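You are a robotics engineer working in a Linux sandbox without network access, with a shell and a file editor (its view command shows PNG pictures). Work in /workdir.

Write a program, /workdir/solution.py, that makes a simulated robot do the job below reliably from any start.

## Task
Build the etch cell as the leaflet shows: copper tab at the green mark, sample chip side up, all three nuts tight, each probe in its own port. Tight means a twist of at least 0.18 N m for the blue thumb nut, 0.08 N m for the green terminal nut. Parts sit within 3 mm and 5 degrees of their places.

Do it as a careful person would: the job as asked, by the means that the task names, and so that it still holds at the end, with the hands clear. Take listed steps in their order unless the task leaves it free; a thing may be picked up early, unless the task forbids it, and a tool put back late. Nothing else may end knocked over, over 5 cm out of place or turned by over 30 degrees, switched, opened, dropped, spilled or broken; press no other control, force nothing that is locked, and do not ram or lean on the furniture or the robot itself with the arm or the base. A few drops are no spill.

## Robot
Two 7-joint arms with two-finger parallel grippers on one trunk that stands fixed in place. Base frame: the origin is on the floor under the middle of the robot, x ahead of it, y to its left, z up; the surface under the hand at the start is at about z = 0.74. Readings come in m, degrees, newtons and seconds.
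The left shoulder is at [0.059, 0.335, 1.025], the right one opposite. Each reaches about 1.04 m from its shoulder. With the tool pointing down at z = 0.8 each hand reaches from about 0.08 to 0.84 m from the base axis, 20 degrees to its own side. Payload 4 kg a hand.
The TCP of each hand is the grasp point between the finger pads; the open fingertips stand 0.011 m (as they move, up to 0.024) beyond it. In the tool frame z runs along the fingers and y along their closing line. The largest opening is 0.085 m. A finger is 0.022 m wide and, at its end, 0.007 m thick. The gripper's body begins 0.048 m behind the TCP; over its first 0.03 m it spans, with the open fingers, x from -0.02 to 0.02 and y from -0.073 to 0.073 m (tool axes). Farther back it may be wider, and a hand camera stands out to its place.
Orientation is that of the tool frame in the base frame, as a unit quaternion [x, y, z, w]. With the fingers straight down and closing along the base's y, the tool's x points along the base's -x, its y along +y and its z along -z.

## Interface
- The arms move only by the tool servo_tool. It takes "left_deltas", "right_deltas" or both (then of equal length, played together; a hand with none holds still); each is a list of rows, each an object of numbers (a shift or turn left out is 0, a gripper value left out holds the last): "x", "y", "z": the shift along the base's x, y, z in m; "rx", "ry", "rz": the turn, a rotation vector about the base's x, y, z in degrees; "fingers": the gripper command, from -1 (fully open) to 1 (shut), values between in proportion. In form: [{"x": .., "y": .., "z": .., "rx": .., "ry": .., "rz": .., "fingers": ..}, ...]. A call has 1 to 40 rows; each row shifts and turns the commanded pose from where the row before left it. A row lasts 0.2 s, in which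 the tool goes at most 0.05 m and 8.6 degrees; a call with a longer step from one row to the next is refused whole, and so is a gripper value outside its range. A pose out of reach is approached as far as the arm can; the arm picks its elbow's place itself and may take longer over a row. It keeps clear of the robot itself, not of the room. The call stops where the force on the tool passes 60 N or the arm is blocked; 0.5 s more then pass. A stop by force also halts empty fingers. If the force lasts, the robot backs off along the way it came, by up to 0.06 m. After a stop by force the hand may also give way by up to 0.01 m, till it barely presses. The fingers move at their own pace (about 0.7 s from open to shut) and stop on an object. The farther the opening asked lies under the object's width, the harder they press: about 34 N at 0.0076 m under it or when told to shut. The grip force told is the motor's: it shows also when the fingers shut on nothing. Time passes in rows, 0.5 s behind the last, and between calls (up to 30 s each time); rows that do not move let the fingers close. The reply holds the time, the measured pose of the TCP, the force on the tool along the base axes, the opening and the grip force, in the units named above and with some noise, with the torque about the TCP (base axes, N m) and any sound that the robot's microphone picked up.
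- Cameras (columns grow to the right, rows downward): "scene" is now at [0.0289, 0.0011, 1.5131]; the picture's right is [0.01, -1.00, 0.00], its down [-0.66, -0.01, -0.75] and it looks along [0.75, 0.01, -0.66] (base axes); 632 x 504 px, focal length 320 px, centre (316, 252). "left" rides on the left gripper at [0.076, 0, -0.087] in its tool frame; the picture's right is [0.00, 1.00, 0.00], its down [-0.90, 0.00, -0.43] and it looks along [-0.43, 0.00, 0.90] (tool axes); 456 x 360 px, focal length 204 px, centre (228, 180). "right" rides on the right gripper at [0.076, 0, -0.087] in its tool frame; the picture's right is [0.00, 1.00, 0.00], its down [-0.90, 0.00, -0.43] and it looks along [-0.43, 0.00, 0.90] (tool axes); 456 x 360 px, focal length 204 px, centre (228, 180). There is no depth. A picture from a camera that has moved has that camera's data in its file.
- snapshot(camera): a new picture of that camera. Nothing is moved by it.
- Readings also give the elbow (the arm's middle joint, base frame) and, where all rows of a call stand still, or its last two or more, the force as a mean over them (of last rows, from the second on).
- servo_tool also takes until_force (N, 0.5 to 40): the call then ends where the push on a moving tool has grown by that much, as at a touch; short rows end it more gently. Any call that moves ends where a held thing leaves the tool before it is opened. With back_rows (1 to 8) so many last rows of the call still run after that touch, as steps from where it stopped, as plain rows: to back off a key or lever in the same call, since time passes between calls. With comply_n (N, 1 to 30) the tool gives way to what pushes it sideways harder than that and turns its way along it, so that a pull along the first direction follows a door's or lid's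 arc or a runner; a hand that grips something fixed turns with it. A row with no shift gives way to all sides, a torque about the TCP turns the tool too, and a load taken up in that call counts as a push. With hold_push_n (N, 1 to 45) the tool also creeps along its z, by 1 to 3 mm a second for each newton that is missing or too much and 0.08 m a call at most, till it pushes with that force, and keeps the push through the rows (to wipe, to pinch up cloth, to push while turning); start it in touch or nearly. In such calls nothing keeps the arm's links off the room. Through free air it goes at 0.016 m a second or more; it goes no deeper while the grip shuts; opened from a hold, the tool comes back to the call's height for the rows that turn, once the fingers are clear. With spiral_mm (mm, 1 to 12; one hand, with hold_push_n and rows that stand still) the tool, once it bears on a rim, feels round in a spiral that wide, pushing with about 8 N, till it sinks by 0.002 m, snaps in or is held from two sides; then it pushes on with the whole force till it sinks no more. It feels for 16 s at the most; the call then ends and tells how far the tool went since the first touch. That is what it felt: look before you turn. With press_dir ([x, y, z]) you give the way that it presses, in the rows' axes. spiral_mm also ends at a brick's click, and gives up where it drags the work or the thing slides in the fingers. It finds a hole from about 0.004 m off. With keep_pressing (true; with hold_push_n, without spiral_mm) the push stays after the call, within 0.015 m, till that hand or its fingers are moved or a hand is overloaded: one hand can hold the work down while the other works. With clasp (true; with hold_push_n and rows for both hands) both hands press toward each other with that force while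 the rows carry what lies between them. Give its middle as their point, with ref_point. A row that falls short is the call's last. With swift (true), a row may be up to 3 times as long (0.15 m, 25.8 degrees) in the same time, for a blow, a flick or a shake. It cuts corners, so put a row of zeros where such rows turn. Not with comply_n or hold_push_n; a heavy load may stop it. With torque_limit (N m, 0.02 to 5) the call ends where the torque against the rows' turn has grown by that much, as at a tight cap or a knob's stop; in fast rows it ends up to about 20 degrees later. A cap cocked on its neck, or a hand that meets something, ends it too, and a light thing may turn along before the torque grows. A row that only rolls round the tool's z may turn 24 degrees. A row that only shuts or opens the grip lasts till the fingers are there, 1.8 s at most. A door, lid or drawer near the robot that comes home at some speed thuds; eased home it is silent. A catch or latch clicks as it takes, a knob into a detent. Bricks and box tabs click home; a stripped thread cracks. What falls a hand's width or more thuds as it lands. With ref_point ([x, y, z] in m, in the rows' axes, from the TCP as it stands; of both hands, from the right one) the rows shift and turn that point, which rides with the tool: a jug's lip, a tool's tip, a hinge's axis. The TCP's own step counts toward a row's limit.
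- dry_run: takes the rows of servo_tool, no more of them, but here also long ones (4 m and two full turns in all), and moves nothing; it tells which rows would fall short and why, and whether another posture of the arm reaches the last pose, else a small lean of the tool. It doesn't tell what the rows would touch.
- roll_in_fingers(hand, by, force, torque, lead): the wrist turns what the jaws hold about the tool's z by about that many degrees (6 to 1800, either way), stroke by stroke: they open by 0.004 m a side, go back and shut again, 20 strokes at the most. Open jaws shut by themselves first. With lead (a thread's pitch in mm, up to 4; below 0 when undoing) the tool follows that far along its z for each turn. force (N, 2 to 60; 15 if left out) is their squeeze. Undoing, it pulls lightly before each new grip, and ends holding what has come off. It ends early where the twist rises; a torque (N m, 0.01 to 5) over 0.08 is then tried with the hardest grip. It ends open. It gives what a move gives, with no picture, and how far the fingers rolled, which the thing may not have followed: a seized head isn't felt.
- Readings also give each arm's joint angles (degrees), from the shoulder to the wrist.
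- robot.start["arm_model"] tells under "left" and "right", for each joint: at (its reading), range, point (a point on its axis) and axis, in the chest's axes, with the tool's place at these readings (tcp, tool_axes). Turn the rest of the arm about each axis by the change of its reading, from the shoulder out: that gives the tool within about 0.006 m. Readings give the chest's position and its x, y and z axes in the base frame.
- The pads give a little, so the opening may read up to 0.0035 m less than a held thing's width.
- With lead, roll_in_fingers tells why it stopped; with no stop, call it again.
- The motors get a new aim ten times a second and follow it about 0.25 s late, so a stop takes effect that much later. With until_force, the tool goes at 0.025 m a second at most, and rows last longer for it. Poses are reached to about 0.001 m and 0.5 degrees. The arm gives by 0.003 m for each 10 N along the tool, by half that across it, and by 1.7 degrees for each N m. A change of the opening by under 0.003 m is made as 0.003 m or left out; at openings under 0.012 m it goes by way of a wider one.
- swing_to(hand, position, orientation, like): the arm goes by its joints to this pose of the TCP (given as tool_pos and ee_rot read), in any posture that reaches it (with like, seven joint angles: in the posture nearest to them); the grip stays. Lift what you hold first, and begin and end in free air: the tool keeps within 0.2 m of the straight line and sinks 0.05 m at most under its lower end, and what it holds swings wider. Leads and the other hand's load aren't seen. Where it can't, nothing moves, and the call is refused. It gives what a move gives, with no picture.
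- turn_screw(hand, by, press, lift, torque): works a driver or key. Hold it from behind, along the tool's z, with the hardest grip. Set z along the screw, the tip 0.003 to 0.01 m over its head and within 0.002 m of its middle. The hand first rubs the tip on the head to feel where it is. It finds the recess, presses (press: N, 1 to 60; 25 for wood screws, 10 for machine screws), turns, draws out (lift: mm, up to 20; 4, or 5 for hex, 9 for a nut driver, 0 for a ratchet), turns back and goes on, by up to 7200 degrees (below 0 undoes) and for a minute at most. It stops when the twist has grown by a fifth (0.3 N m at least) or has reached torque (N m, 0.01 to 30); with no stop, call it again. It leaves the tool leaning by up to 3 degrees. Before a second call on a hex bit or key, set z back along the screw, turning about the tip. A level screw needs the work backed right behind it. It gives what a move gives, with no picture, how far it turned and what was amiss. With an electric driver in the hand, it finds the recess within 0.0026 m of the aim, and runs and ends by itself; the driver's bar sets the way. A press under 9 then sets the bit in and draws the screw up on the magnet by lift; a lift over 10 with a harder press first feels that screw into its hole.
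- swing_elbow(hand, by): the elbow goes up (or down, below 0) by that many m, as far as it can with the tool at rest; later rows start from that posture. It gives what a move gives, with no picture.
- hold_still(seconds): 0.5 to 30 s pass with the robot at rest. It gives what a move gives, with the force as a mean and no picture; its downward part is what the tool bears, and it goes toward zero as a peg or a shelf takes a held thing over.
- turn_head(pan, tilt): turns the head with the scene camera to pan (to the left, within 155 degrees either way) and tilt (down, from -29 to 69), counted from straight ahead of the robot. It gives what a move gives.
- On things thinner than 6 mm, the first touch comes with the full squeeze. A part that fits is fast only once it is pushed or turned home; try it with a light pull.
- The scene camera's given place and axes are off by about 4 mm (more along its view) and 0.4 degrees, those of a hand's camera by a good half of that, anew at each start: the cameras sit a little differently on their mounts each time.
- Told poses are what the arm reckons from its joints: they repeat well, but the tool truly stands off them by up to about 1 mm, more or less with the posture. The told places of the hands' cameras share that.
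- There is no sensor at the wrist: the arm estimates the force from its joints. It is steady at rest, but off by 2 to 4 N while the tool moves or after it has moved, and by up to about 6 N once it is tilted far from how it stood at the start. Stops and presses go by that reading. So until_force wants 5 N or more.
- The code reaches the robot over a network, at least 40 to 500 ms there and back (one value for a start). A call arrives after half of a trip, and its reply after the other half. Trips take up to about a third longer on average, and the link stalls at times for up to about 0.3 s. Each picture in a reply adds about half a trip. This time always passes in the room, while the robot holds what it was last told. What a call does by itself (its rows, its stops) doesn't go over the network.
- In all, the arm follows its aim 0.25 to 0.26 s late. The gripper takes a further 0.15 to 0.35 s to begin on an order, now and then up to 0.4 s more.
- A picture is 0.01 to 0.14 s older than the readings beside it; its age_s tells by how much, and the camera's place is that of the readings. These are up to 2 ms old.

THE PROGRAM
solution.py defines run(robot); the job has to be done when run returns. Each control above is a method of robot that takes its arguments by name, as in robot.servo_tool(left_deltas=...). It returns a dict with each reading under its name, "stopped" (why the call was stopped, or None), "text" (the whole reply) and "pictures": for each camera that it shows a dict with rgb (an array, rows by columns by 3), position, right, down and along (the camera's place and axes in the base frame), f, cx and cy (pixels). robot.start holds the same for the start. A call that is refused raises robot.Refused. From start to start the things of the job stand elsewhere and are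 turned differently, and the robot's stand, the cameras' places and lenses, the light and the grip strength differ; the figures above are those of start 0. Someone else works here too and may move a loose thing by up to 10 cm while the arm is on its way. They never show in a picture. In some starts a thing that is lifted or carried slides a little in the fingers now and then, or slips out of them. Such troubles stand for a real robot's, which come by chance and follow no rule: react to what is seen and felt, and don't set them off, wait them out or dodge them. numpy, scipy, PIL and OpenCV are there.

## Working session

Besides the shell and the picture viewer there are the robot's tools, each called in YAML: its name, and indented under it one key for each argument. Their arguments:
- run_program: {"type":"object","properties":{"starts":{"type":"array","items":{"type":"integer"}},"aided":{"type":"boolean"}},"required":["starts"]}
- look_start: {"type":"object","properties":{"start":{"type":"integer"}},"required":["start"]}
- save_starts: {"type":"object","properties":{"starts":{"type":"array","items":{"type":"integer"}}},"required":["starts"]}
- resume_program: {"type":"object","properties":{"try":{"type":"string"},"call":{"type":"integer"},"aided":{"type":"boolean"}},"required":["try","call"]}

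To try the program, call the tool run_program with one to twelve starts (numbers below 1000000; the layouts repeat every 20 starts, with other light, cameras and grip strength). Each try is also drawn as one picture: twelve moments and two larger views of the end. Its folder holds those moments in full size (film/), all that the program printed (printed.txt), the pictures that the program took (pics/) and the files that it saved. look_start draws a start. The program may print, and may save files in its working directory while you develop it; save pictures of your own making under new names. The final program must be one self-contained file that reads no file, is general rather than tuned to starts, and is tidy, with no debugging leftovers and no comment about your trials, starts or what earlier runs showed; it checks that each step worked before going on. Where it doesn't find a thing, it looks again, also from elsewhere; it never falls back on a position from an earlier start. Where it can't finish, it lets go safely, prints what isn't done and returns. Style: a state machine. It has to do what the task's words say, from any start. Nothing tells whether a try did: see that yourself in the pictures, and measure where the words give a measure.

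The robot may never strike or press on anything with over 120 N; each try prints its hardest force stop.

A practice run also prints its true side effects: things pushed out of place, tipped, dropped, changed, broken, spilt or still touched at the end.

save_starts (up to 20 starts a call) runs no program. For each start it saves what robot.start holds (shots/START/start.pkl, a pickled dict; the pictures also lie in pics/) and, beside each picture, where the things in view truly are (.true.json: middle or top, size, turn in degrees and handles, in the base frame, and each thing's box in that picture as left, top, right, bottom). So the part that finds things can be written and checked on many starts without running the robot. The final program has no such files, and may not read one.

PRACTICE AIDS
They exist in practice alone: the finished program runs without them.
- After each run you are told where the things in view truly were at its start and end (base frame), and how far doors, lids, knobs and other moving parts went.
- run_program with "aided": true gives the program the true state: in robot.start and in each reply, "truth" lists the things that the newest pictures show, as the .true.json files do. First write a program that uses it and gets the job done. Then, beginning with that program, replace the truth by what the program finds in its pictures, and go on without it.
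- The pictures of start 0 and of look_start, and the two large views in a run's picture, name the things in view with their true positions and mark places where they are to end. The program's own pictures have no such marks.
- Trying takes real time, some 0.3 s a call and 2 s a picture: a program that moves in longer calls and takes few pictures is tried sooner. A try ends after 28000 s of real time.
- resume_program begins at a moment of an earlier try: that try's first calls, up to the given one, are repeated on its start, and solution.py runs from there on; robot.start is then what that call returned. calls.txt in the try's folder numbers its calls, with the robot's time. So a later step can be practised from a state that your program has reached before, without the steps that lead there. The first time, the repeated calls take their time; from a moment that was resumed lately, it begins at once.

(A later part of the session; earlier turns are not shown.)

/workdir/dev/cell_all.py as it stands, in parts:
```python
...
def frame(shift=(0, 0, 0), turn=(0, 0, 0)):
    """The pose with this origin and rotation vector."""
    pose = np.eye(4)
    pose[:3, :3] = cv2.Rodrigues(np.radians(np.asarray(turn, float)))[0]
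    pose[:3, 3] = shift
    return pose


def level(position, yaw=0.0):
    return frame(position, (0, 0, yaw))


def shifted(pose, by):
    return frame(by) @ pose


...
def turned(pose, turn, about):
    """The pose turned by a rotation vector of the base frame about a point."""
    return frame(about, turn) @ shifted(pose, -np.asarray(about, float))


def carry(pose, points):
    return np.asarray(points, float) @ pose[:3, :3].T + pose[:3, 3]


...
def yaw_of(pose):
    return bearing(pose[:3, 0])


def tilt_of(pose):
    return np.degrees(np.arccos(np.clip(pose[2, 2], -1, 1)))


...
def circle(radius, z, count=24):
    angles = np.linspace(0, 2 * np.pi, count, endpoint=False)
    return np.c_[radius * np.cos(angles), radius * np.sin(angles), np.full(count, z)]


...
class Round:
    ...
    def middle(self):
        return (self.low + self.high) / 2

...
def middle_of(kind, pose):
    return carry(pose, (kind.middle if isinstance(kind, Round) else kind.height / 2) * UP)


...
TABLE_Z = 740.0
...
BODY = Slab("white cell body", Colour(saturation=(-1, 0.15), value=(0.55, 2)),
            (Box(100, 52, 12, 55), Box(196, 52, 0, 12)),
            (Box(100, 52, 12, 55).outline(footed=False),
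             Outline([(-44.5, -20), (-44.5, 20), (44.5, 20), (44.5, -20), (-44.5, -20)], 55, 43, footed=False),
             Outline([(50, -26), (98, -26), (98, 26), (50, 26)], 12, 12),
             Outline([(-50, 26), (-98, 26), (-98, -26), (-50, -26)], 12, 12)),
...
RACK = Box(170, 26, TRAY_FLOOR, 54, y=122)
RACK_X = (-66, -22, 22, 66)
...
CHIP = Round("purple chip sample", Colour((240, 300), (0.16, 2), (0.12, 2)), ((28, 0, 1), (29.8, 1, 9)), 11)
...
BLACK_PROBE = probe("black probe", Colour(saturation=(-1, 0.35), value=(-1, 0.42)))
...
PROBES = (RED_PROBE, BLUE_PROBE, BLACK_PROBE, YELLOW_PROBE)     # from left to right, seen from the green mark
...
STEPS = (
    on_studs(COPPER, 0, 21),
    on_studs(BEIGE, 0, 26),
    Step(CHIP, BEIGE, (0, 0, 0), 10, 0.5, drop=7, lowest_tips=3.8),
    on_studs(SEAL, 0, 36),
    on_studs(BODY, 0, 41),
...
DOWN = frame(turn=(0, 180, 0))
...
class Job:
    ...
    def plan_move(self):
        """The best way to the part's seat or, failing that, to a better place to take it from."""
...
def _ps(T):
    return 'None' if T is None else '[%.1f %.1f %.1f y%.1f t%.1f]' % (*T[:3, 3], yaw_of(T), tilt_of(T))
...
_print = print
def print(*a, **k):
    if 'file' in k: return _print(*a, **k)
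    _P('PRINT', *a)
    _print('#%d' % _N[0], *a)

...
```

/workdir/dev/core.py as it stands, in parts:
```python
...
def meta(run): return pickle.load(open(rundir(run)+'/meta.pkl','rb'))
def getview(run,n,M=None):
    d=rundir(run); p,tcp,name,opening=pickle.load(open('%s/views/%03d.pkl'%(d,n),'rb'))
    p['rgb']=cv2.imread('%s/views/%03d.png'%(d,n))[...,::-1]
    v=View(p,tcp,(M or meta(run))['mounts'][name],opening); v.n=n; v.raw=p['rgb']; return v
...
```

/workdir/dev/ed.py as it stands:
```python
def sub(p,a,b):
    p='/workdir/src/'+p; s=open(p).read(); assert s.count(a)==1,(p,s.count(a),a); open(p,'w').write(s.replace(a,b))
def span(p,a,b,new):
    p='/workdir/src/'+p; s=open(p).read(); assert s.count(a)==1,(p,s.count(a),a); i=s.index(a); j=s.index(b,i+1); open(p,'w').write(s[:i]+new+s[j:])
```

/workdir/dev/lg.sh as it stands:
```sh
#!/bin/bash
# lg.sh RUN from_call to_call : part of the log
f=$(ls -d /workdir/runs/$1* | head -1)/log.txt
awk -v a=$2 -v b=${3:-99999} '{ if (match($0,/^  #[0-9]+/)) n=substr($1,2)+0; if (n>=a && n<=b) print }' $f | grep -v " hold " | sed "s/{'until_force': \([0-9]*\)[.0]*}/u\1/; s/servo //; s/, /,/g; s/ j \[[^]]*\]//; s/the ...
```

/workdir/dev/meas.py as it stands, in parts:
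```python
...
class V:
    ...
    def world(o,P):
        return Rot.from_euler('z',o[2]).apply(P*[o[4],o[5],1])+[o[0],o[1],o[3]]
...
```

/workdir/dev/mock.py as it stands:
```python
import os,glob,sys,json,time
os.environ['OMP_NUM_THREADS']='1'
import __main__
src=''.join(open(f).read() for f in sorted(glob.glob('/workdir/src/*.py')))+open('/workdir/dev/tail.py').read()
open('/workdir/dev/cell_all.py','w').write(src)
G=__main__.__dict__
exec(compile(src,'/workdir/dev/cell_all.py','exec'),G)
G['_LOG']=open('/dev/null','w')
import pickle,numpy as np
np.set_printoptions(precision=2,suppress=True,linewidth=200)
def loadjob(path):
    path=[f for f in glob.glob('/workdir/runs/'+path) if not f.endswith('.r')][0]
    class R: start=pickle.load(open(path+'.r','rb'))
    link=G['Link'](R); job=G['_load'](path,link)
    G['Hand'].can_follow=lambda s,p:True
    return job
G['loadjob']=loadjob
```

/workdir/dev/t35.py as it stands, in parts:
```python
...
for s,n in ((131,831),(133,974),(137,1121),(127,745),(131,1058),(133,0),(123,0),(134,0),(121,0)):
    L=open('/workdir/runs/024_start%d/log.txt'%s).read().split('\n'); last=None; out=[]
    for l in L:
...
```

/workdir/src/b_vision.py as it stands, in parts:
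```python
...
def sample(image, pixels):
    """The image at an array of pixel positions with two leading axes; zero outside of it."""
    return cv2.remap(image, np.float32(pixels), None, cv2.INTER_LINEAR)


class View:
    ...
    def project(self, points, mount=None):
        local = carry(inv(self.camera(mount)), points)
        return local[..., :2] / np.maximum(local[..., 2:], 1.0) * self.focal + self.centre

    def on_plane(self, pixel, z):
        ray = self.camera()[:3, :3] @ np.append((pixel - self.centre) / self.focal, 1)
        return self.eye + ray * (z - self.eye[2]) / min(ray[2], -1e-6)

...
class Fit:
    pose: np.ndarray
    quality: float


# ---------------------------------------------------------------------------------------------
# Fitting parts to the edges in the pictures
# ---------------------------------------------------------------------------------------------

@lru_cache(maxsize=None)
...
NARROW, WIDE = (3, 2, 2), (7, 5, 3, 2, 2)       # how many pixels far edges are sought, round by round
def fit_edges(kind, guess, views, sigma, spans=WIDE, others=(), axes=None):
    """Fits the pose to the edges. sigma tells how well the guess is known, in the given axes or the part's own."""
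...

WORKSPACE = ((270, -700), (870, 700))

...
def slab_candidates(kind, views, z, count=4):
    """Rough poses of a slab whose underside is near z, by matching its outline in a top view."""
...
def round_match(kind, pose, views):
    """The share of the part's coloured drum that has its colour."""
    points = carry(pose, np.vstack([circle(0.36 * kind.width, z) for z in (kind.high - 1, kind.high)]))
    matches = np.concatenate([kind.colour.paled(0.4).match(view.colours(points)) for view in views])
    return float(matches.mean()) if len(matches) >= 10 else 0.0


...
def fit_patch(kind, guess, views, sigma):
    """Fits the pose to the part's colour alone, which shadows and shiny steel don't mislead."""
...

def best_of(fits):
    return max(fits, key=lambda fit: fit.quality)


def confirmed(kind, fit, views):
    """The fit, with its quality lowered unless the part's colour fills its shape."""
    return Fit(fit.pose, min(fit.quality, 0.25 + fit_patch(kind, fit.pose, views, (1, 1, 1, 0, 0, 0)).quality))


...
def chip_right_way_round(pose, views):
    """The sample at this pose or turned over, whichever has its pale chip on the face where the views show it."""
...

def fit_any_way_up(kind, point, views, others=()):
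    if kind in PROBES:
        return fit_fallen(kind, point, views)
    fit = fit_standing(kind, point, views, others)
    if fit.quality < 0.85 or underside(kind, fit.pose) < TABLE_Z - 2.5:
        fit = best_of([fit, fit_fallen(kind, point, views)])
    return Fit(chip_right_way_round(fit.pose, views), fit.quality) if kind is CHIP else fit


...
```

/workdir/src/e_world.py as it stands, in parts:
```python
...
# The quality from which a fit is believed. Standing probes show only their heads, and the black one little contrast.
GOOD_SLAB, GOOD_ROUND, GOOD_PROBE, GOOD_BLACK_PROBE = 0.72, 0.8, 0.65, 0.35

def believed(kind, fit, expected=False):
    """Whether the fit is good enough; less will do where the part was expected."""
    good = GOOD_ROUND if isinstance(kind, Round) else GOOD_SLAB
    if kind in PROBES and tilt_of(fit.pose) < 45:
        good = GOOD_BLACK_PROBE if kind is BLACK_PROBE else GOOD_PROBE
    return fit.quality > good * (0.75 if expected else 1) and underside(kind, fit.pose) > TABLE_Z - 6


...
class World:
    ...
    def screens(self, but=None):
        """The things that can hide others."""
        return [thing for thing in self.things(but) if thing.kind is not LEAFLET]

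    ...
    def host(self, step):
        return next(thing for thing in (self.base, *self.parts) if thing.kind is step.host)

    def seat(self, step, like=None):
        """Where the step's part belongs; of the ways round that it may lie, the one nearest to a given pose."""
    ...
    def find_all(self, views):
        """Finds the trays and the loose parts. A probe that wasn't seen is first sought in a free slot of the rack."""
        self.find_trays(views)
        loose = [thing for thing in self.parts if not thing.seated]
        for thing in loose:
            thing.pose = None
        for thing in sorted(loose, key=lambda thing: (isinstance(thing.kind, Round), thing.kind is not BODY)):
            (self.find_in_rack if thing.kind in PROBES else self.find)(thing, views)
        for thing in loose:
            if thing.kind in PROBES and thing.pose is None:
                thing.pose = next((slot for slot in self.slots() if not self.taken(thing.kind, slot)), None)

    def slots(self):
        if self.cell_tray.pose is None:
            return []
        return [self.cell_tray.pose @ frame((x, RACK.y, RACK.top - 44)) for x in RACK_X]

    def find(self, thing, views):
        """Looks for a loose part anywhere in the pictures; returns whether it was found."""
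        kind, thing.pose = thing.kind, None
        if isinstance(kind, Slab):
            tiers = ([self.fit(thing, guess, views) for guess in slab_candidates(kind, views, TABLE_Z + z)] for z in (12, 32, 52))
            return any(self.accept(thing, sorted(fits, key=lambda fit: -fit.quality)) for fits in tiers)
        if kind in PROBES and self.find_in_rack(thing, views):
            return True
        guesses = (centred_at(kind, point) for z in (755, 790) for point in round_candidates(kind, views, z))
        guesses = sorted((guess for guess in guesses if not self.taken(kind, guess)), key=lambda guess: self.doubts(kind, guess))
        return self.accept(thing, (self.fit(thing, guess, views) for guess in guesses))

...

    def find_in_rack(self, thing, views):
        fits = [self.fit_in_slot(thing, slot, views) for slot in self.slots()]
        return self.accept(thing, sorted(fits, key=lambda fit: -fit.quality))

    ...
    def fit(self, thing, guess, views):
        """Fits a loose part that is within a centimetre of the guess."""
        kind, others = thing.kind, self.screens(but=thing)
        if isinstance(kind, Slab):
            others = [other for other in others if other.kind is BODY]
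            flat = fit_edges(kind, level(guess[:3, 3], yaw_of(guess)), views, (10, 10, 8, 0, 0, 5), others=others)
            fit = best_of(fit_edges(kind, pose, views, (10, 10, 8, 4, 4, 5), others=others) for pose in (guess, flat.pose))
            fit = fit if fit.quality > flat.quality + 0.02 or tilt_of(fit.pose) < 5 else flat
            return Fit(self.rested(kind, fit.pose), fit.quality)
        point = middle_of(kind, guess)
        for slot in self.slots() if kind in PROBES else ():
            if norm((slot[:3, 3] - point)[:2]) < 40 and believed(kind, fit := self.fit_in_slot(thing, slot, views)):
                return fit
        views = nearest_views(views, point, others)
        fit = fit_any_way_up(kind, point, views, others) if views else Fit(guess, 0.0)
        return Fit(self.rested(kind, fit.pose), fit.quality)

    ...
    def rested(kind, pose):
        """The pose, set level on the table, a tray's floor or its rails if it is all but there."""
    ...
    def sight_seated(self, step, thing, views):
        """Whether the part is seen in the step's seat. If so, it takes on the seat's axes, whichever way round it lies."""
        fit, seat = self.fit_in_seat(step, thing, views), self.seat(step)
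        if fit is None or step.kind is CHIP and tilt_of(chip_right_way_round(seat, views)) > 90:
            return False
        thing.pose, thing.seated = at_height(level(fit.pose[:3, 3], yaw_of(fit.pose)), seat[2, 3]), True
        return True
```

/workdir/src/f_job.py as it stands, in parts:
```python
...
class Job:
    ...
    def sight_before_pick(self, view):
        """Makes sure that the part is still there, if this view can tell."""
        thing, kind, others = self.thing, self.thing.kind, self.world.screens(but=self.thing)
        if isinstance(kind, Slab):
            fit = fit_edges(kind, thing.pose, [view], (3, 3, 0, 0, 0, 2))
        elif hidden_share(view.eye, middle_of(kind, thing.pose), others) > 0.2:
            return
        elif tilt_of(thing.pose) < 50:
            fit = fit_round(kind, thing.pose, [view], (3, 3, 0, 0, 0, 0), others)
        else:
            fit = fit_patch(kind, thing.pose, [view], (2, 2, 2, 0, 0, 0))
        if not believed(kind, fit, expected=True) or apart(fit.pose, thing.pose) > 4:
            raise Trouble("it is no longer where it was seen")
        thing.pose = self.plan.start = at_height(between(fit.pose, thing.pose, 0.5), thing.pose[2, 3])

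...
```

```bash
cd /workdir/dev; grep -n -B7 "base is not" ../runs/024_start121/log.txt ../runs/024_start125/log.txt | cut -d/ -f3- | grep -v "hold \[" | cut -c1-190 | sed 's/024_start//; s/log.txt//' | head -24; grep -n "plan " ../runs/024_start121/log.txt | tail -8 | cut -c1-170; python3 drops.py 024 | grep -v probe | grep -v " pro" | grep -v "yellow pr"| cut -c1-150
```

```text
121/-1795-== ALIGN black probe call 1115 real 3554
121/-1796-  #1116 t2595 servo r n40  pos [624.4, -79.1, 947.4] F [-1.5, -4.4, -1.2] open 14.1 gf 32 j [44, 54, -6, 63, 57, 85, 24] 
121/-1797-  #1117 t2599 servo r n12  pos [652.3, -21.2, 947.1] F [-1.4, -3.7, -1.3] open 14.1 gf 32 j [48, 65, -7, 44, 63, 94, 64] 
121/-1799-    edge black probe [1119] q0.90 [666.3 -40.1 879.4 y-53.2 t0.4] d(-0.07 -0.19 0.00 | 0.0 0.0 0.0)
121/-1800-    edge base [1119] q0.00 [665.7 -28.6 740.0 y-89.5 t0.0] d(-0.00 0.00 0.00 | 0.0 0.0 -0.0)
121/-1801-    edge base [1119] q0.00 [665.7 -28.6 740.0 y-89.5 t0.0] d(-0.00 0.00 0.00 | 0.0 0.0 -0.0)
121/:1802:PRINT black probe: the base is not where it was
--
125/-2770-    edge red probe [1406] q0.38 [647.2 9.6 884.4 y30.0 t0.1] d(-0.15 0.08 -0.00 | 0.0 0.0 -0.0)
125/-2771-    edge red probe [1406] q0.52 [645.0 8.3 884.6 y30.0 t2.4] d(-2.68 0.08 0.17 | -0.0 2.3 -0.0)
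125/-2772-    edge red probe [1406] q0.52 [644.8 8.2 884.7 y30.0 t2.4] d(-2.92 0.07 4.28 | -0.0 2.3 -0.0)
125/-2773-    edge red probe [1406] q0.52 [644.7 8.1 884.7 y30.0 t2.8] d(-2.99 0.08 -3.72 | -0.0 2.7 -0.0)
125/-2774-    edge red probe [1406] q0.06 [644.3 7.7 875.6 y30.0 t2.9] d(-3.61 -0.10 -0.81 | -0.0 2.8 -0.0)
125/-2775-    edge base [1406] q0.00 [643.7 -23.8 740.0 y-95.3 t0.0] d(0.00 0.00 0.00 | 0.0 0.0 -0.0)
125/-2776-    edge base [1406] q0.00 [643.7 -23.8 740.0 y-95.3 t0.0] d(0.00 0.00 0.00 | 0.0 0.0 -0.0)
125/:2777:PRINT red probe: the base is not where it was
--
125/-2935-    edge red probe [1478] q0.90 [491.7 -54.0 802.1 y-175.2 t90.1] d(-0.00 0.14 0.84 | 0.0 -0.0 0.0)
125/-2936-== ALIGN red probe call 1478 real 4147
125/-2937-  #1479 t2799 servo l n36  pos [630.3, 0.4, 955.2] F [-2.8, 0.2, -2.0] open 13.7 gf 34 j [40, 47, -18, 74, 69, 71, 66] 
125/-2939-    edge red probe [1481] q0.96 [647.6 10.2 882.6 y28.2 t0.1] d(0.49 0.07 -0.00 | -0.0 0.0 -0.0)
125/-2940-    edge base [1481] q0.00 [643.8 -23.8 740.0 y-95.2 t0.0] d(0.00 0.00 0.00 | 0.0 0.0 -0.0)
125/-2941-    edge base [1481] q0.00 [643.8 -23.8 740.0 y-95.2 t0.0] d(0.00 0.00 0.00 | 0.0 0.0 -0.0)
125/:2942:PRINT red probe: the base is not where it was
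1722:    plan right seat grip (0.54 0.00 -72.19 | 0.0 10.0 0.0) take [765.8 -360.1 822.2 y-134.9 t10.0] leave [666.1 -39.9 873.8 y-89.9 t10.0]
1783:    plan right seat grip (23.35 0.00 -68.01 | 0.0 -60.0 0.0) take [499.2 -340.6 778.3 y111.7 t30.0] leave [652.1 -21.8 869.7 y-53.1 t60.0]
1908:    plan right seat grip (0.54 0.00 -72.19 | 0.0 10.0 0.0) take [762.8 -271.1 822.2 y-134.1 t10.0] leave [666.6 -39.9 874.3 y-89.1 t10.0]
1952:    plan right seat grip (0.54 0.00 -72.19 | 0.0 10.0 0.0) take [763.7 -359.8 822.2 y-134.1 t10.0] leave [666.6 -39.9 874.3 y-89.1 t10.0]
1978:    plan right seat grip (-2.41 0.00 -71.67 | 0.0 10.0 0.0) take [760.0 -230.8 821.7 y-134.1 t10.0] leave [665.9 -19.7 873.8 y-104.1 t10.0]
2006:    plan right seat grip (-2.41 0.00 -71.67 | 0.0 10.0 0.0) take [760.2 -230.6 821.7 y-134.1 t10.0] leave [665.9 -19.7 873.8 y-104.1 t10.0]
2360:    plan right seat grip (-2.41 0.00 -71.67 | 0.0 10.0 0.0) take [760.2 -318.4 821.7 y-135.0 t10.0] leave [665.4 3.2 873.8 y-105.0 t10.0]
2390:    plan right seat grip (-2.41 0.00 -71.67 | 0.0 10.0 0.0) take [760.9 -319.0 821.7 y-135.0 t10.0] leave [665.4 3.2 873.8 y-105.0 t10.0]
BAD 122 346 white cel [677, -62, 840] L?[nowhere]L?[nowhere]SL?[nowhere]L?[nowhere]F
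BAD 123 755 grey lid [651, -52, 853] L?[nowhere]L?[nowhere]SL?[nowhere]L?[nowhere]F
BAD 136 820 grey lid [649, -36, 853] (L?)4[nowhere]L?[nowhere]SL?[near](L?)4[nowhere]F
ok  125 889 grey lid [617, -140, 853] L?LPDLPAIC
BAD 121 430 blue thum [507, -123, 852] (L?)6[near](L?)4L[noway]SL?L?[near]L?L[noway]F
BAD 131 446 blue thum [481, -263, 854] L?LPDLP[moved]LP[moved]SLP[moved]LP[moved]F
BAD 136 618 blue thum [631, -213, 852] L?LP[moved]LP[moved]SLP[moved]LP[moved]F
BAD 137 474 blue thum [512, -149, 852] L?LP[moved]LP[moved]SLP[moved]LP[moved]F
ok  120 578 green ter [471, 21, 851] L?LPDLPDLPAIT
ok  121 749 green ter [473, 355, 865] L?LP[moved]LPDLPDLPAIT
ok  123 546 blue thum [504, -205, 852] L?LPDLPAIT
ok  125 481 blue thum [484, -362, 853] L?[nowhere]LPDLPAIT
ok  127 432 blue thum [525, -261, 852] LP[moved]LPDLPAIT
ok  127 563 green ter [543, 289, 851] L?LPDLPDLPAIT
ok  131 660 green ter [579, -9, 851] LPDLPDLPAIT
ok  133 505 blue thum [608, -97, 852] L?LPDLP[moved]L?LPAIT
ok  133 648 green ter [661, 286, 866] L?LP[sit]LPDLPDLPAIT
ok  136 479 blue thum [542, -259, 851] L?LPDLPDLPDLPAIT
ok  136 734 green ter [487, 216, 852] L?LPDLPAIT
ok  137 597 blue thum [610, -124, 852] L?L?LPAIAIAIAIT
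BAD 128 306 black sea [689, 93, 847] L?LPAIAIAIAI[noin]SLPAIAIAIAI[noin]LPAIAIAIAI[noin]F
BAD 134 279 black sea [639, -57, 849] L?L[noway]L[noway]SL[noway]L[noway]F
BAD 123 316 orange ri [654, 48, 855] L?LP[nohold]L?L?L[noway]SLP[nohold]L?LPDLPD[near]F
BAD 133 334 orange ri [618, -120, 856] L?L[noway]L[noway]SL?L[noway]L[noway]F
ok  125 368 orange ri [639, -171, 856] L?LPA[SLIP]SLPAIC
ok  122 197 purple ch [543, 153, 841] L?LP[moved]L?LPAIC
ok  127 150 purple ch [642, 48, 843] L?LPDLPAIC
ok  133 151 purple ch [617, -51, 842] L?LPDLPAIC
ok  134 178 purple ch [629, -56, 843] L?LPDLPAIC
```

```bash
cd /workdir/dev; ./lg.sh 024_start137 925 958 200 | grep -v "edge base\|grey lid\|hold \[" | cut -c1-200 | sed 's/ gf [0-9]* j \[[^]]*\]//'; grep -n "purple\|^==" ../runs/024_start128/log.txt | sed -n '/DROP purple/,/seal/p' | cut -c1-140 | head -50 | tail -28
```

```text
  #925 t1565 r n1  pos [749.3,-164.8,920.8] F [0.7,0.5,0.9] open 84.8 gf 0 
  #926 t1569 r n19  pos [717.2,-74.9,921.4] F [-0.9,2.8,-0.2] open 84.8 gf 0 
  #929 t1575 r n17  pos [707.7,-70.7,920.8] F [0.3,0.9,-0.4] open 84.8 gf 0 
    any black probe [928,931] q0.81 [729.7 -131.6 753.6 y121.7 t86.4] d(15.00 -52.86 54.63 | -77.7 59.3 83.9)
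== CHOOSE black probe call 931 real 2194
  #932 dry left hand would fall short: row 2,3,4,5 (row 2: the arm would meet the other arm; short by 0.041 m and 2.0 degrees; another posture of the arm reaches the last pose)
  #933 dry left hand would fall short: row 2,3,4,5 (row 2: the arm would meet the other arm; short by 0.036 m and 2.0 degrees; another posture of the arm reaches the last pose)
  #934 dry left hand would fall short: row 2,3,4,5 (row 2: the arm would meet the other arm; short by 0.069 m and 3.0 degrees; another posture of the arm reaches the last pose)
  #935 dry left hand would fall short: row 2,3,4,5 (row 2: the arm would meet the other arm; short by 0.065 m and 3.0 degrees; another posture of the arm reaches the last pose)
  #936 dry left hand would fall short: row 2,3,4,5 (row 2: the arm would meet the other arm; short by 0.062 m and 3.0 degrees; another posture of the arm reaches the last pose)
  #937 dry left hand would fall short: row 2,3,4,5 (row 2: the arm would meet the other arm; short by 0.069 m and 3.0 degrees; another posture of the arm reaches the last pose)
  #938 dry every row is in reach
  #939 t1586 swing r n0  pos [419.7,-520.2,980.5] F [-1.4,1.4,0.9] open 84.8 gf 0 
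== PICK black probe call 939 real 2209
    plan left seat grip (21.61 0.00 -70.48 | 0.0 -60.0 0.0) take [715.6 -62.4 775.8 y115.4 t33.6] leave [664.0 81.6 872.1 y-103.7 t60.0]
  #940 t1587 l n1  pos [419.9,519.9,979.8] F [2.2,-1.0,-0.6] open 23.6 gf 0 
  #941 t1593 l n28  pos [715.4,-62.4,807.4] F [1.5,-1.4,0.2] open 23.6 gf 0 
    patch black probe [943] q0.61 [729.4 -132.4 754.9 y-163.7 t90.0] d(0.23 0.49 -0.54 | -0.0 -0.0 -0.0)
  #944 t1597 l n7 u7 pos [715.9,-62.2,780.4] F [0.8,-1.2,0.3] open 23.6 gf 0 
  #945 t1598 l n4 u7 pos [715.2,-62.9,776.0] F [2.5,-1.1,0.2] open 23.6 gf 0 
  #946 t1599 l n1  pos [715.2,-63.0,776.0] F [2.5,-1.1,0.4] open 14.0 gf 25 
  #947 t1601 l n7  pos [716.0,-63.4,831.1] F [2.1,-1.9,0.2] open 14.0 gf 24 
    edge black probe [949] q0.44 [729.6 -131.7 810.1 y-163.6 t90.0] d(0.00 0.23 0.70 | -0.0 0.0 -0.0)
    edge black probe [949] q0.64 [728.2 -131.8 805.6 y-175.8 t86.7] d(4.67 0.30 0.99 | -0.0 -3.4 0.0)
    edge black probe [949] q0.64 [728.2 -131.8 805.5 y-173.7 t87.3] d(0.75 0.30 0.98 | -0.0 -2.8 -0.0)
    edge black probe [949] q0.64 [728.2 -131.7 805.6 y-178.9 t85.8] d(8.64 0.31 1.05 | 0.0 -4.4 -0.0)
    edge black probe [949] q0.66 [728.2 -131.9 805.5 y-170.5 t88.1] d(-3.20 0.30 0.90 | -0.0 -1.9 -0.0)
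== ALIGN black probe call 949 real 2238
  #950 t1612 l n40  pos [664.2,83.7,951.2] F [1.2,-3.4,0.4] open 14.0 gf 24 
  #951 t1612 l n1  pos [664.0,84.3,951.3] F [1.7,-2.9,0.7] open 14.0 gf 26 
    edge black probe [953] q0.96 [659.2 60.8 881.0 y-103.7 t0.4] d(-0.23 0.10 -0.00 | -0.0 0.0 -0.0)
  #954 t1616 l n8 u7 pos [664.2,84.1,922.3] F [2.6,-3.4,0.5] open 14.0 gf 25 
  #957 t1618 l n1 u7 pos [664.0,85.4,921.5] F [2.4,-2.5,1.3] open 14.0 gf 25 
410:DROP purple chip sample [639.7 -25.6 841.9 y-74.7 t0.1]
411:PRINT purple chip sample: the right hand did not get where it was sent: DEV drop
412:== RECOVER purple chip sample call 209 real 515
413:== NEXT_STEP purple chip sample call 209 real 515
414:== LOCATE purple chip sample call 209 real 515
423:== NEXT_STEP purple chip sample call 216 real 529
424:== LOCATE black seal plate call 216 real 529
```

```bash
cd /workdir/dev; ./lg.sh 024_start137 958 972 200 | grep -v "edge base\|grey lid\|hold \[" | cut -c1-250 | sed 's/ gf [0-9]* j \[[^]]*\]//'; sed -n 414,423p ../runs/024_start128/log.txt | cut -c1-140 | grep -v servo; python3 land.py 024 4 50 3 128:213:chip 128:216:chip 137:949:heat 137:953:heat| cut -c1-200
```

```text
  #960 t1621 l n1 u7 pos [664.0,85.1,920.5] F [3.1,-2.2,0.6] open 14.0 gf 25 
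== INSERT black probe call 962 real 2278
  #963 t1625 l n9 u7 pos [664.0,85.9,910.1] F [1.6,-1.6,0.5] open 14.0 gf 25 
    edge black probe [965] q0.71 [658.6 62.7 840.3 y-103.7 t0.1] d(-0.23 -0.05 -0.00 | 0.0 0.0 -0.0)
  #966 t1628 l n12 u9 pos [664.6,84.9,905.5] F [1.5,-2.9,0.0] open 14.0 gf 25 STOP stopped in row 6 (left hand): force
  #967 t1630 l n8 u25 pos [664.7,85.5,927.3] F [1.1,-2.0,-1.0] open 14.0 gf 24 
== ALIGN black probe call 967 real 2322
  #968 t1632 l n5  pos [663.4,85.8,952.8] F [1.6,-2.2,0.0] open 14.0 gf 25 
    edge black probe [970] q0.77 [657.9 62.3 882.4 y-103.3 t0.6] d(0.71 -0.15 0.01 | 0.0 -0.0 -0.0)
  #971 t1636 l n8 u7 pos [663.8,86.7,921.6] F [1.1,-2.2,0.8] open 14.0 gf 25 
== LOCATE purple chip sample call 209 real 515
  #212 hold [648.6, -21.7, 868.8] F [0.79, 0.24, -0.5]
  #215 hold [637.2, -15.6, 869.1] F [0.34, -0.43, 0.42]
    edge base [216] q1.00 [638.8 -25.8 739.6 y-94.1 t0.0] d(0.85 -0.26 -0.45 | 0.0 0.0 -0.2)
    edge base [216] q1.00 [638.8 -25.8 739.6 y-94.1 t0.0] d(0.85 -0.26 -0.44 | 0.0 0.0 -0.2)
    edge chip in its window [213, 216] q0.80 [639.4 -26.9 766.1 y-94.1 t3.0] d(0.44 0.14 0.58 | -1.5 -2.6 -0.0)
== NEXT_STEP purple chip sample call 216 real 529
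128:213:chip 213 ([0.641, -0.026, 0.781], -124.0, 90) None
128:216:chip 216 ([0.641, -0.026, 0.781], -124.0, 90) None
137:949:heat 949 ([0.719, -0.096, 0.811], 17.0, 84) edge q0.66 mid [713. -78. 807.] axis [-0.27  0.96  0.03]
137:953:heat 953 ([0.66, 0.065, 0.918], -178.0, 4) edge q0.96 mid [659.  61. 937.] axis [-0.01 -0.    1.  ]
```

View /workdir/pics/a.png

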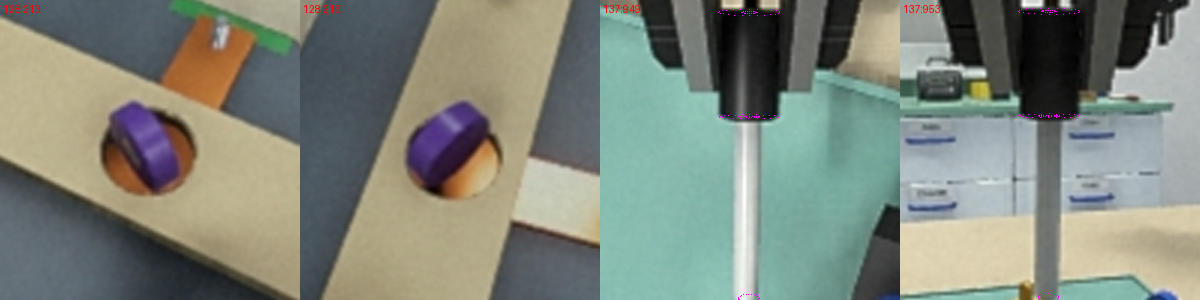

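```bash
cd /workdir; cp -r src src_bak_024; cd dev; cat > e1.py <<'E'
from ed import *
# black probe's pin
sub('b_vision.py','''def confirmed(kind, fit, views):
    """The fit, with its quality lowered unless the part's colour fills its shape."""
    return Fit(fit.pose, min(fit.quality, 0.25 + fit_patch(kind, fit.pose, views, (1, 1, 1, 0, 0, 0)).quality))
''','''def pin_contrast(pose, views):
    """How much warmer in colour the brass pin of a probe at this pose is than the head round it."""
    def warmth(view, points):
        return sample(view.rgb, view.project(carry(pose, points))[None])[0] @ (1, 0, -1)

    pin = list(product(range(-2, 3), range(-2, 3), (70, 72, 74)))
    return sum(warmth(view, pin).max() - np.median(warmth(view, circle(5.5, 67))) for view in views) / max(len(views), 1)


def confirmed(kind, fit, views):
    """The fit, with its quality lowered unless the part's colour fills its shape."""
    quality = min(fit.quality, 0.25 + fit_patch(kind, fit.pose, views, (1, 1, 1, 0, 0, 0)).quality)
    if kind is BLACK_PROBE:     # only its pin tells it from the black rack
        quality *= min(1.0, pin_contrast(fit.pose, views) / 30)
    return Fit(fit.pose, quality)
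''')
sub('e_world.py','''GOOD_SLAB, GOOD_ROUND, GOOD_PROBE, GOOD_BLACK_PROBE = 0.72, 0.8, 0.65, 0.35''','''GOOD_SLAB, GOOD_ROUND, GOOD_FALLEN, GOOD_PROBE, GOOD_BLACK_PROBE = 0.72, 0.8, 0.75, 0.65, 0.35''')
sub('e_world.py','''    good = GOOD_ROUND if isinstance(kind, Round) else GOOD_SLAB
    if kind in PROBES and tilt_of(fit.pose) < 45:
        good = GOOD_BLACK_PROBE if kind is BLACK_PROBE else GOOD_PROBE
''','''    if isinstance(kind, Slab):
        good = GOOD_SLAB
    elif tilt_of(fit.pose) > 50:
        good = GOOD_FALLEN
    else:
        good = GOOD_BLACK_PROBE if kind is BLACK_PROBE else GOOD_PROBE if kind in PROBES else GOOD_ROUND
''')
span('e_world.py','    def slots(self):','    def find(self','''    def slots(self):
        """Where a probe may stand: in the rack, or in a port of the lid."""
        rack = [] if self.cell_tray.pose is None else [self.cell_tray.pose @ frame((x, RACK.y, RACK.top - 44)) for x in RACK_X]
        return rack + [self.seat(step) for step in STEPS if step.kind in PROBES and self.host(step).seated]

''')
sub('e_world.py','for z in (755, 790) for point','for z in (755, 790, 850) for point')
sub('e_world.py','find_in_rack if','find_in_slots if'); sub('e_world.py','self.find_in_rack(thing','self.find_in_slots(thing'); sub('e_world.py','def find_in_rack','def find_in_slots')
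sub('e_world.py','''        if fit is None or step.kind is CHIP and tilt_of(chip_right_way_round(seat, views)) > 90:
''','''        if fit is None or step.kind is CHIP and not shows_chip(seat, views):
''')
sub('b_vision.py','''def fit_any_way_up(''','''def shows_chip(pose, views):
    """Whether the sample lies flat at this upright pose, chip side up."""
    return round_match(CHIP, pose, views) > 0.7 and tilt_of(chip_right_way_round(pose, views)) < 90


def fit_any_way_up(''')
sub('f_job.py','''            fit = fit_patch(kind, thing.pose, [view], (2, 2, 2, 0, 0, 0))
''','''            fit, middle = fit_patch(kind, thing.pose, [view], (2, 2, 2, 0, 0, 0)), middle_of(kind, thing.pose)
            seen = view.on_plane(view.project(middle_of(kind, fit.pose)), middle[2])       # one picture tells no depth
            fit.pose = shifted(thing.pose, seen - middle)
''')
E
python3 e1.py; cat > t36.py <<'E'
from core import *
for r in sorted(glob.glob('/workdir/runs/02[124]_*')):
    run=r.split('/')[-1]; M=meta(run)
    for f in M['fits']:
        if f[1]=='chip in its window' and f[5]>0.6 and all(n in M['meta'] for n in f[2]):
            vs=[getview(run,n,M) for n in f[2]]
            print(run[-3:],'q%.2f m%.2f'%(f[5],round_match(CHIP,f[3],vs)),end=' | ')
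E
python3 t36.py; echo; python3 land.py 024 3 130 1.6 122:352:body 122:355:body 123:761:lid 123:764:lid 136:826:lid 136:829:lid | cut -c1-200
```

```text
t40 q1.00 m1.00 | t41 q1.00 m1.00 | t43 q1.00 m1.00 | t44 q1.00 m1.00 | t45 q0.99 m1.00 | t46 q1.00 m0.99 | t46 q0.96 m0.94 | t46 q0.90 m0.99 | t46 q1.00 m0.98 | t46 q0.90 m0.85 | t46 q0.90 m0.96 | t48 q1.00 m1.00 | t49 q0.99 m1.00 | t50 q1.00 m1.00 | t52 q1.00 m1.00 | t57 q1.00 m1.00 | t58 q1.00 m1.00 | t60 q1.00 m1.00 | t62 q1.00 m1.00 | t66 q1.00 m1.00 | t67 q1.00 m1.00 | t71 q0.99 m1.00 | t72 q1.00 m1.00 | t73 q1.00 m1.00 | t74 q1.00 m1.00 | t75 q1.00 m1.00 | t76 q1.00 m1.00 | t77 q1.00 m1.00 | t79 q1.00 m1.00 | 120 q0.87 m1.00 | 121 q0.89 m1.00 | 122 q0.99 m1.00 | 123 q0.97 m1.00 | 125 q0.94 m1.00 | 127 q0.99 m1.00 | 128 q0.80 m0.46 | 131 q0.92 m1.00 | 133 q0.99 m1.00 | 134 q1.00 m1.00 | 136 q1.00 m1.00 | 137 q1.00 m1.00 | 
122:352:body 352 ([0.677, -0.073, 0.834], -87.0, 15) edge q0.43 mid [674. -69. 822.] axis [0.05 0.03 1.  ]
122:355:body 355 ([0.677, -0.073, 0.834], -87.0, 15) edge q0.43 mid [674. -69. 822.] axis [0.05 0.03 1.  ]
123:761:lid 761 ([0.64, -0.086, 0.844], -91.0, 0) edge q0.44 mid [652. -39. 833.] axis [-0.05 -0.01  1.  ]
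123:764:lid 764 ([0.64, -0.086, 0.844], -91.0, 0) edge q0.44 mid [652. -39. 833.] axis [-0.05 -0.01  1.  ]
136:826:lid 826 ([0.649, -0.049, 0.842], -88.0, 4) edge q0.44 mid [648. -33. 841.] axis [0.   0.07 1.  ]
136:829:lid 829 ([0.649, -0.049, 0.842], -88.0, 4) edge q0.44 mid [648. -33. 841.] axis [0.   0.07 1.  ]
```

View /workdir/pics/a.png

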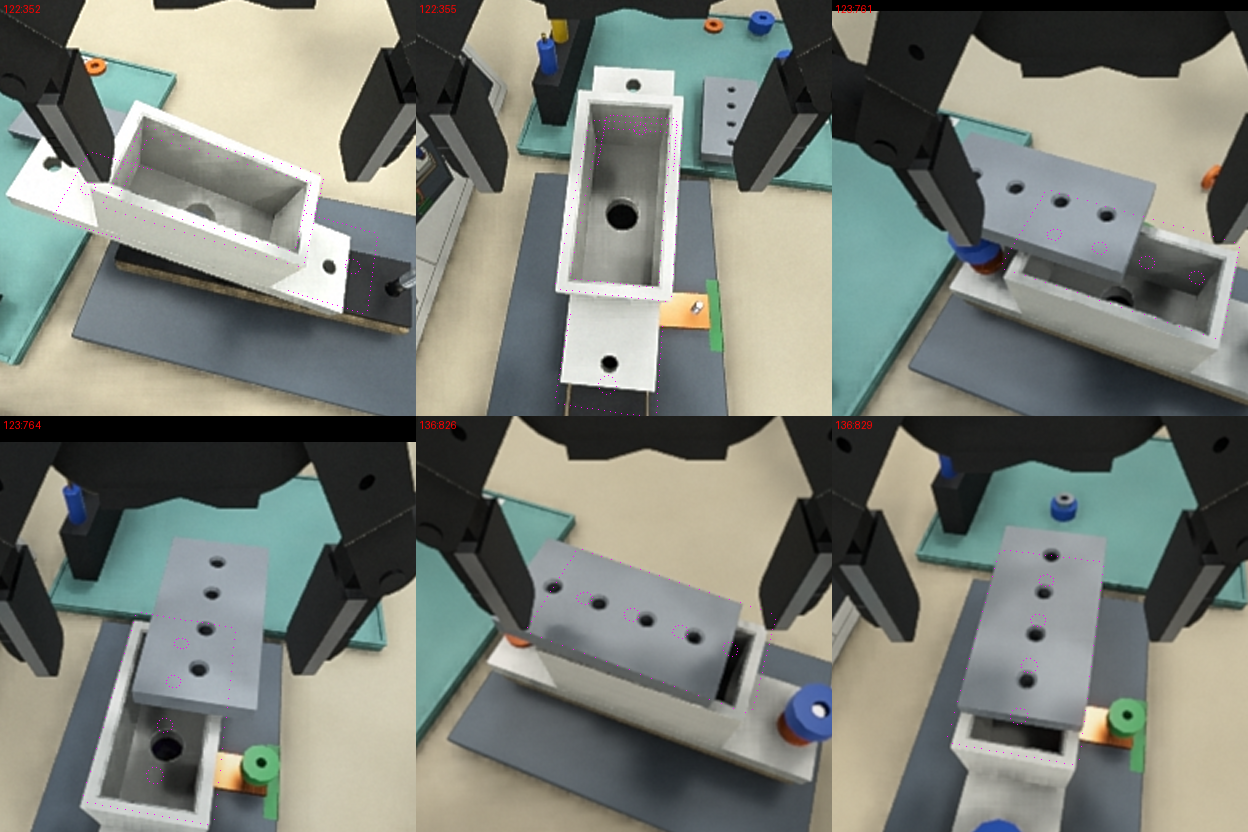

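```bash
cd /workdir/dev; cat > e2.py <<'E'
from ed import *
sub('e_world.py','''            tiers = ([self.fit(thing, guess, views) for guess in slab_candidates(kind, views, TABLE_Z + z)] for z in (12, 32, 52))
''','''            tiers = ([self.fit(thing, guess, views) for guess in slab_candidates(kind, views, TABLE_Z + z)]
                     for z in range(12, 100, 20))
''')
span('e_world.py','''        kind, others = thing.kind, self.screens(but=thing)
        if isinstance(kind, Slab):
            others = [other''','''        point = middle_of(kind, guess)
        for slot''','''        kind, others = thing.kind, self.screens(but=thing)
        if isinstance(kind, Slab):
            fit = fit_slab(kind, guess, views, [other for other in others if other.kind is BODY])
            return Fit(self.rested(kind, fit.pose), fit.quality)
''')
sub('b_vision.py','''WORKSPACE = ((270''','''def fit_slab(kind, guess, views, others):
    """Fits a slab that lies flat or leans on something."""
    flat = fit_edges(kind, level(guess[:3, 3], yaw_of(guess)), views, (10, 10, 8, 0, 0, 5), others=others)
    fits = [fit_edges(kind, pose, views, (10, 10, 8, 4, 4, 5), others=others) for pose in (guess, flat.pose)]
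    if 0.25 < best_of(fits).quality < 0.75:
        starts = [turned(guess, lean * guess[:3, 1], middle_of(kind, guess)) for lean in (-14, 0, 14)]
        fits += [fit_edges(kind, pose, views, (10, 10, 8, 6, 6, 5), (12, 9, *WIDE), others) for pose in starts]
    fit = best_of(fits)
    return fit if fit.quality > flat.quality + 0.02 or tilt_of(fit.pose) < 5 else flat


WORKSPACE = ((230''')
sub('b_vision.py','''def best_of(fits):
    return max(fits, key=lambda fit: fit.quality)


''','')
sub('b_vision.py','''    quality: float

''','''    quality: float


def best_of(fits):
    return max(fits, key=lambda fit: fit.quality)

''')
E
python3 e2.py; cat > t37.py <<'E'
import mock,glob,time
for s,n in ((122,346),(123,755),(136,820)):
    fs=[f for f in sorted(glob.glob('/workdir/runs/024_start%d/states/*_SEARCH'%s)) if int(f.split('/')[-1][:4])>=n][:1]
    for f in fs:
        job=loadjob(f[14:]); th=job.thing; t0=time.time()
        ok=job.world.find(th,job.views); _print(s,f[-11:],ok,_ps(th.pose),ok and middle_of(th.kind,th.pose),'%.0fs'%(time.time()-t0))
        if ok:
            fit=job.world.fit(th,th.pose,job.views); _print('  q',fit.quality)
            try:
                pl,seat=job.plan_move(); _print('  plan',pl.hand.name,seat,_ps(pl.start@pl.grip@DOWN),_ps(pl.goal@pl.grip@DOWN))
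            except Trouble as e: _print(e)
E
python3 t37.py
```

```text
122 0355_SEARCH True [677.9 -80.7 807.4 y93.5 t15.4] [677.49 -73.39 833.88] 5s
  q 0.9572649572649573
  plan right False [677.2 -69.1 860.9 y-86.5 t2.1] [470.3 -3.0 794.7 y-84.6 t17.5]
123 0764_SEARCH True [639.9 -85.5 836.5 y89.2 t0.0] [639.89 -85.47 844.47] 6s
  q 0.9666666666666667
  plan right True [639.9 -85.5 864.1 y-90.8 t0.0] [653.7 -38.1 857.6 y-90.6 t0.0]
136 0829_SEARCH True [829.4 78.2 752.7 y86.5 t4.7] [829.82  78.69 760.7 ] 1s
  q 0.7848101265822784
no way was found to take it
```

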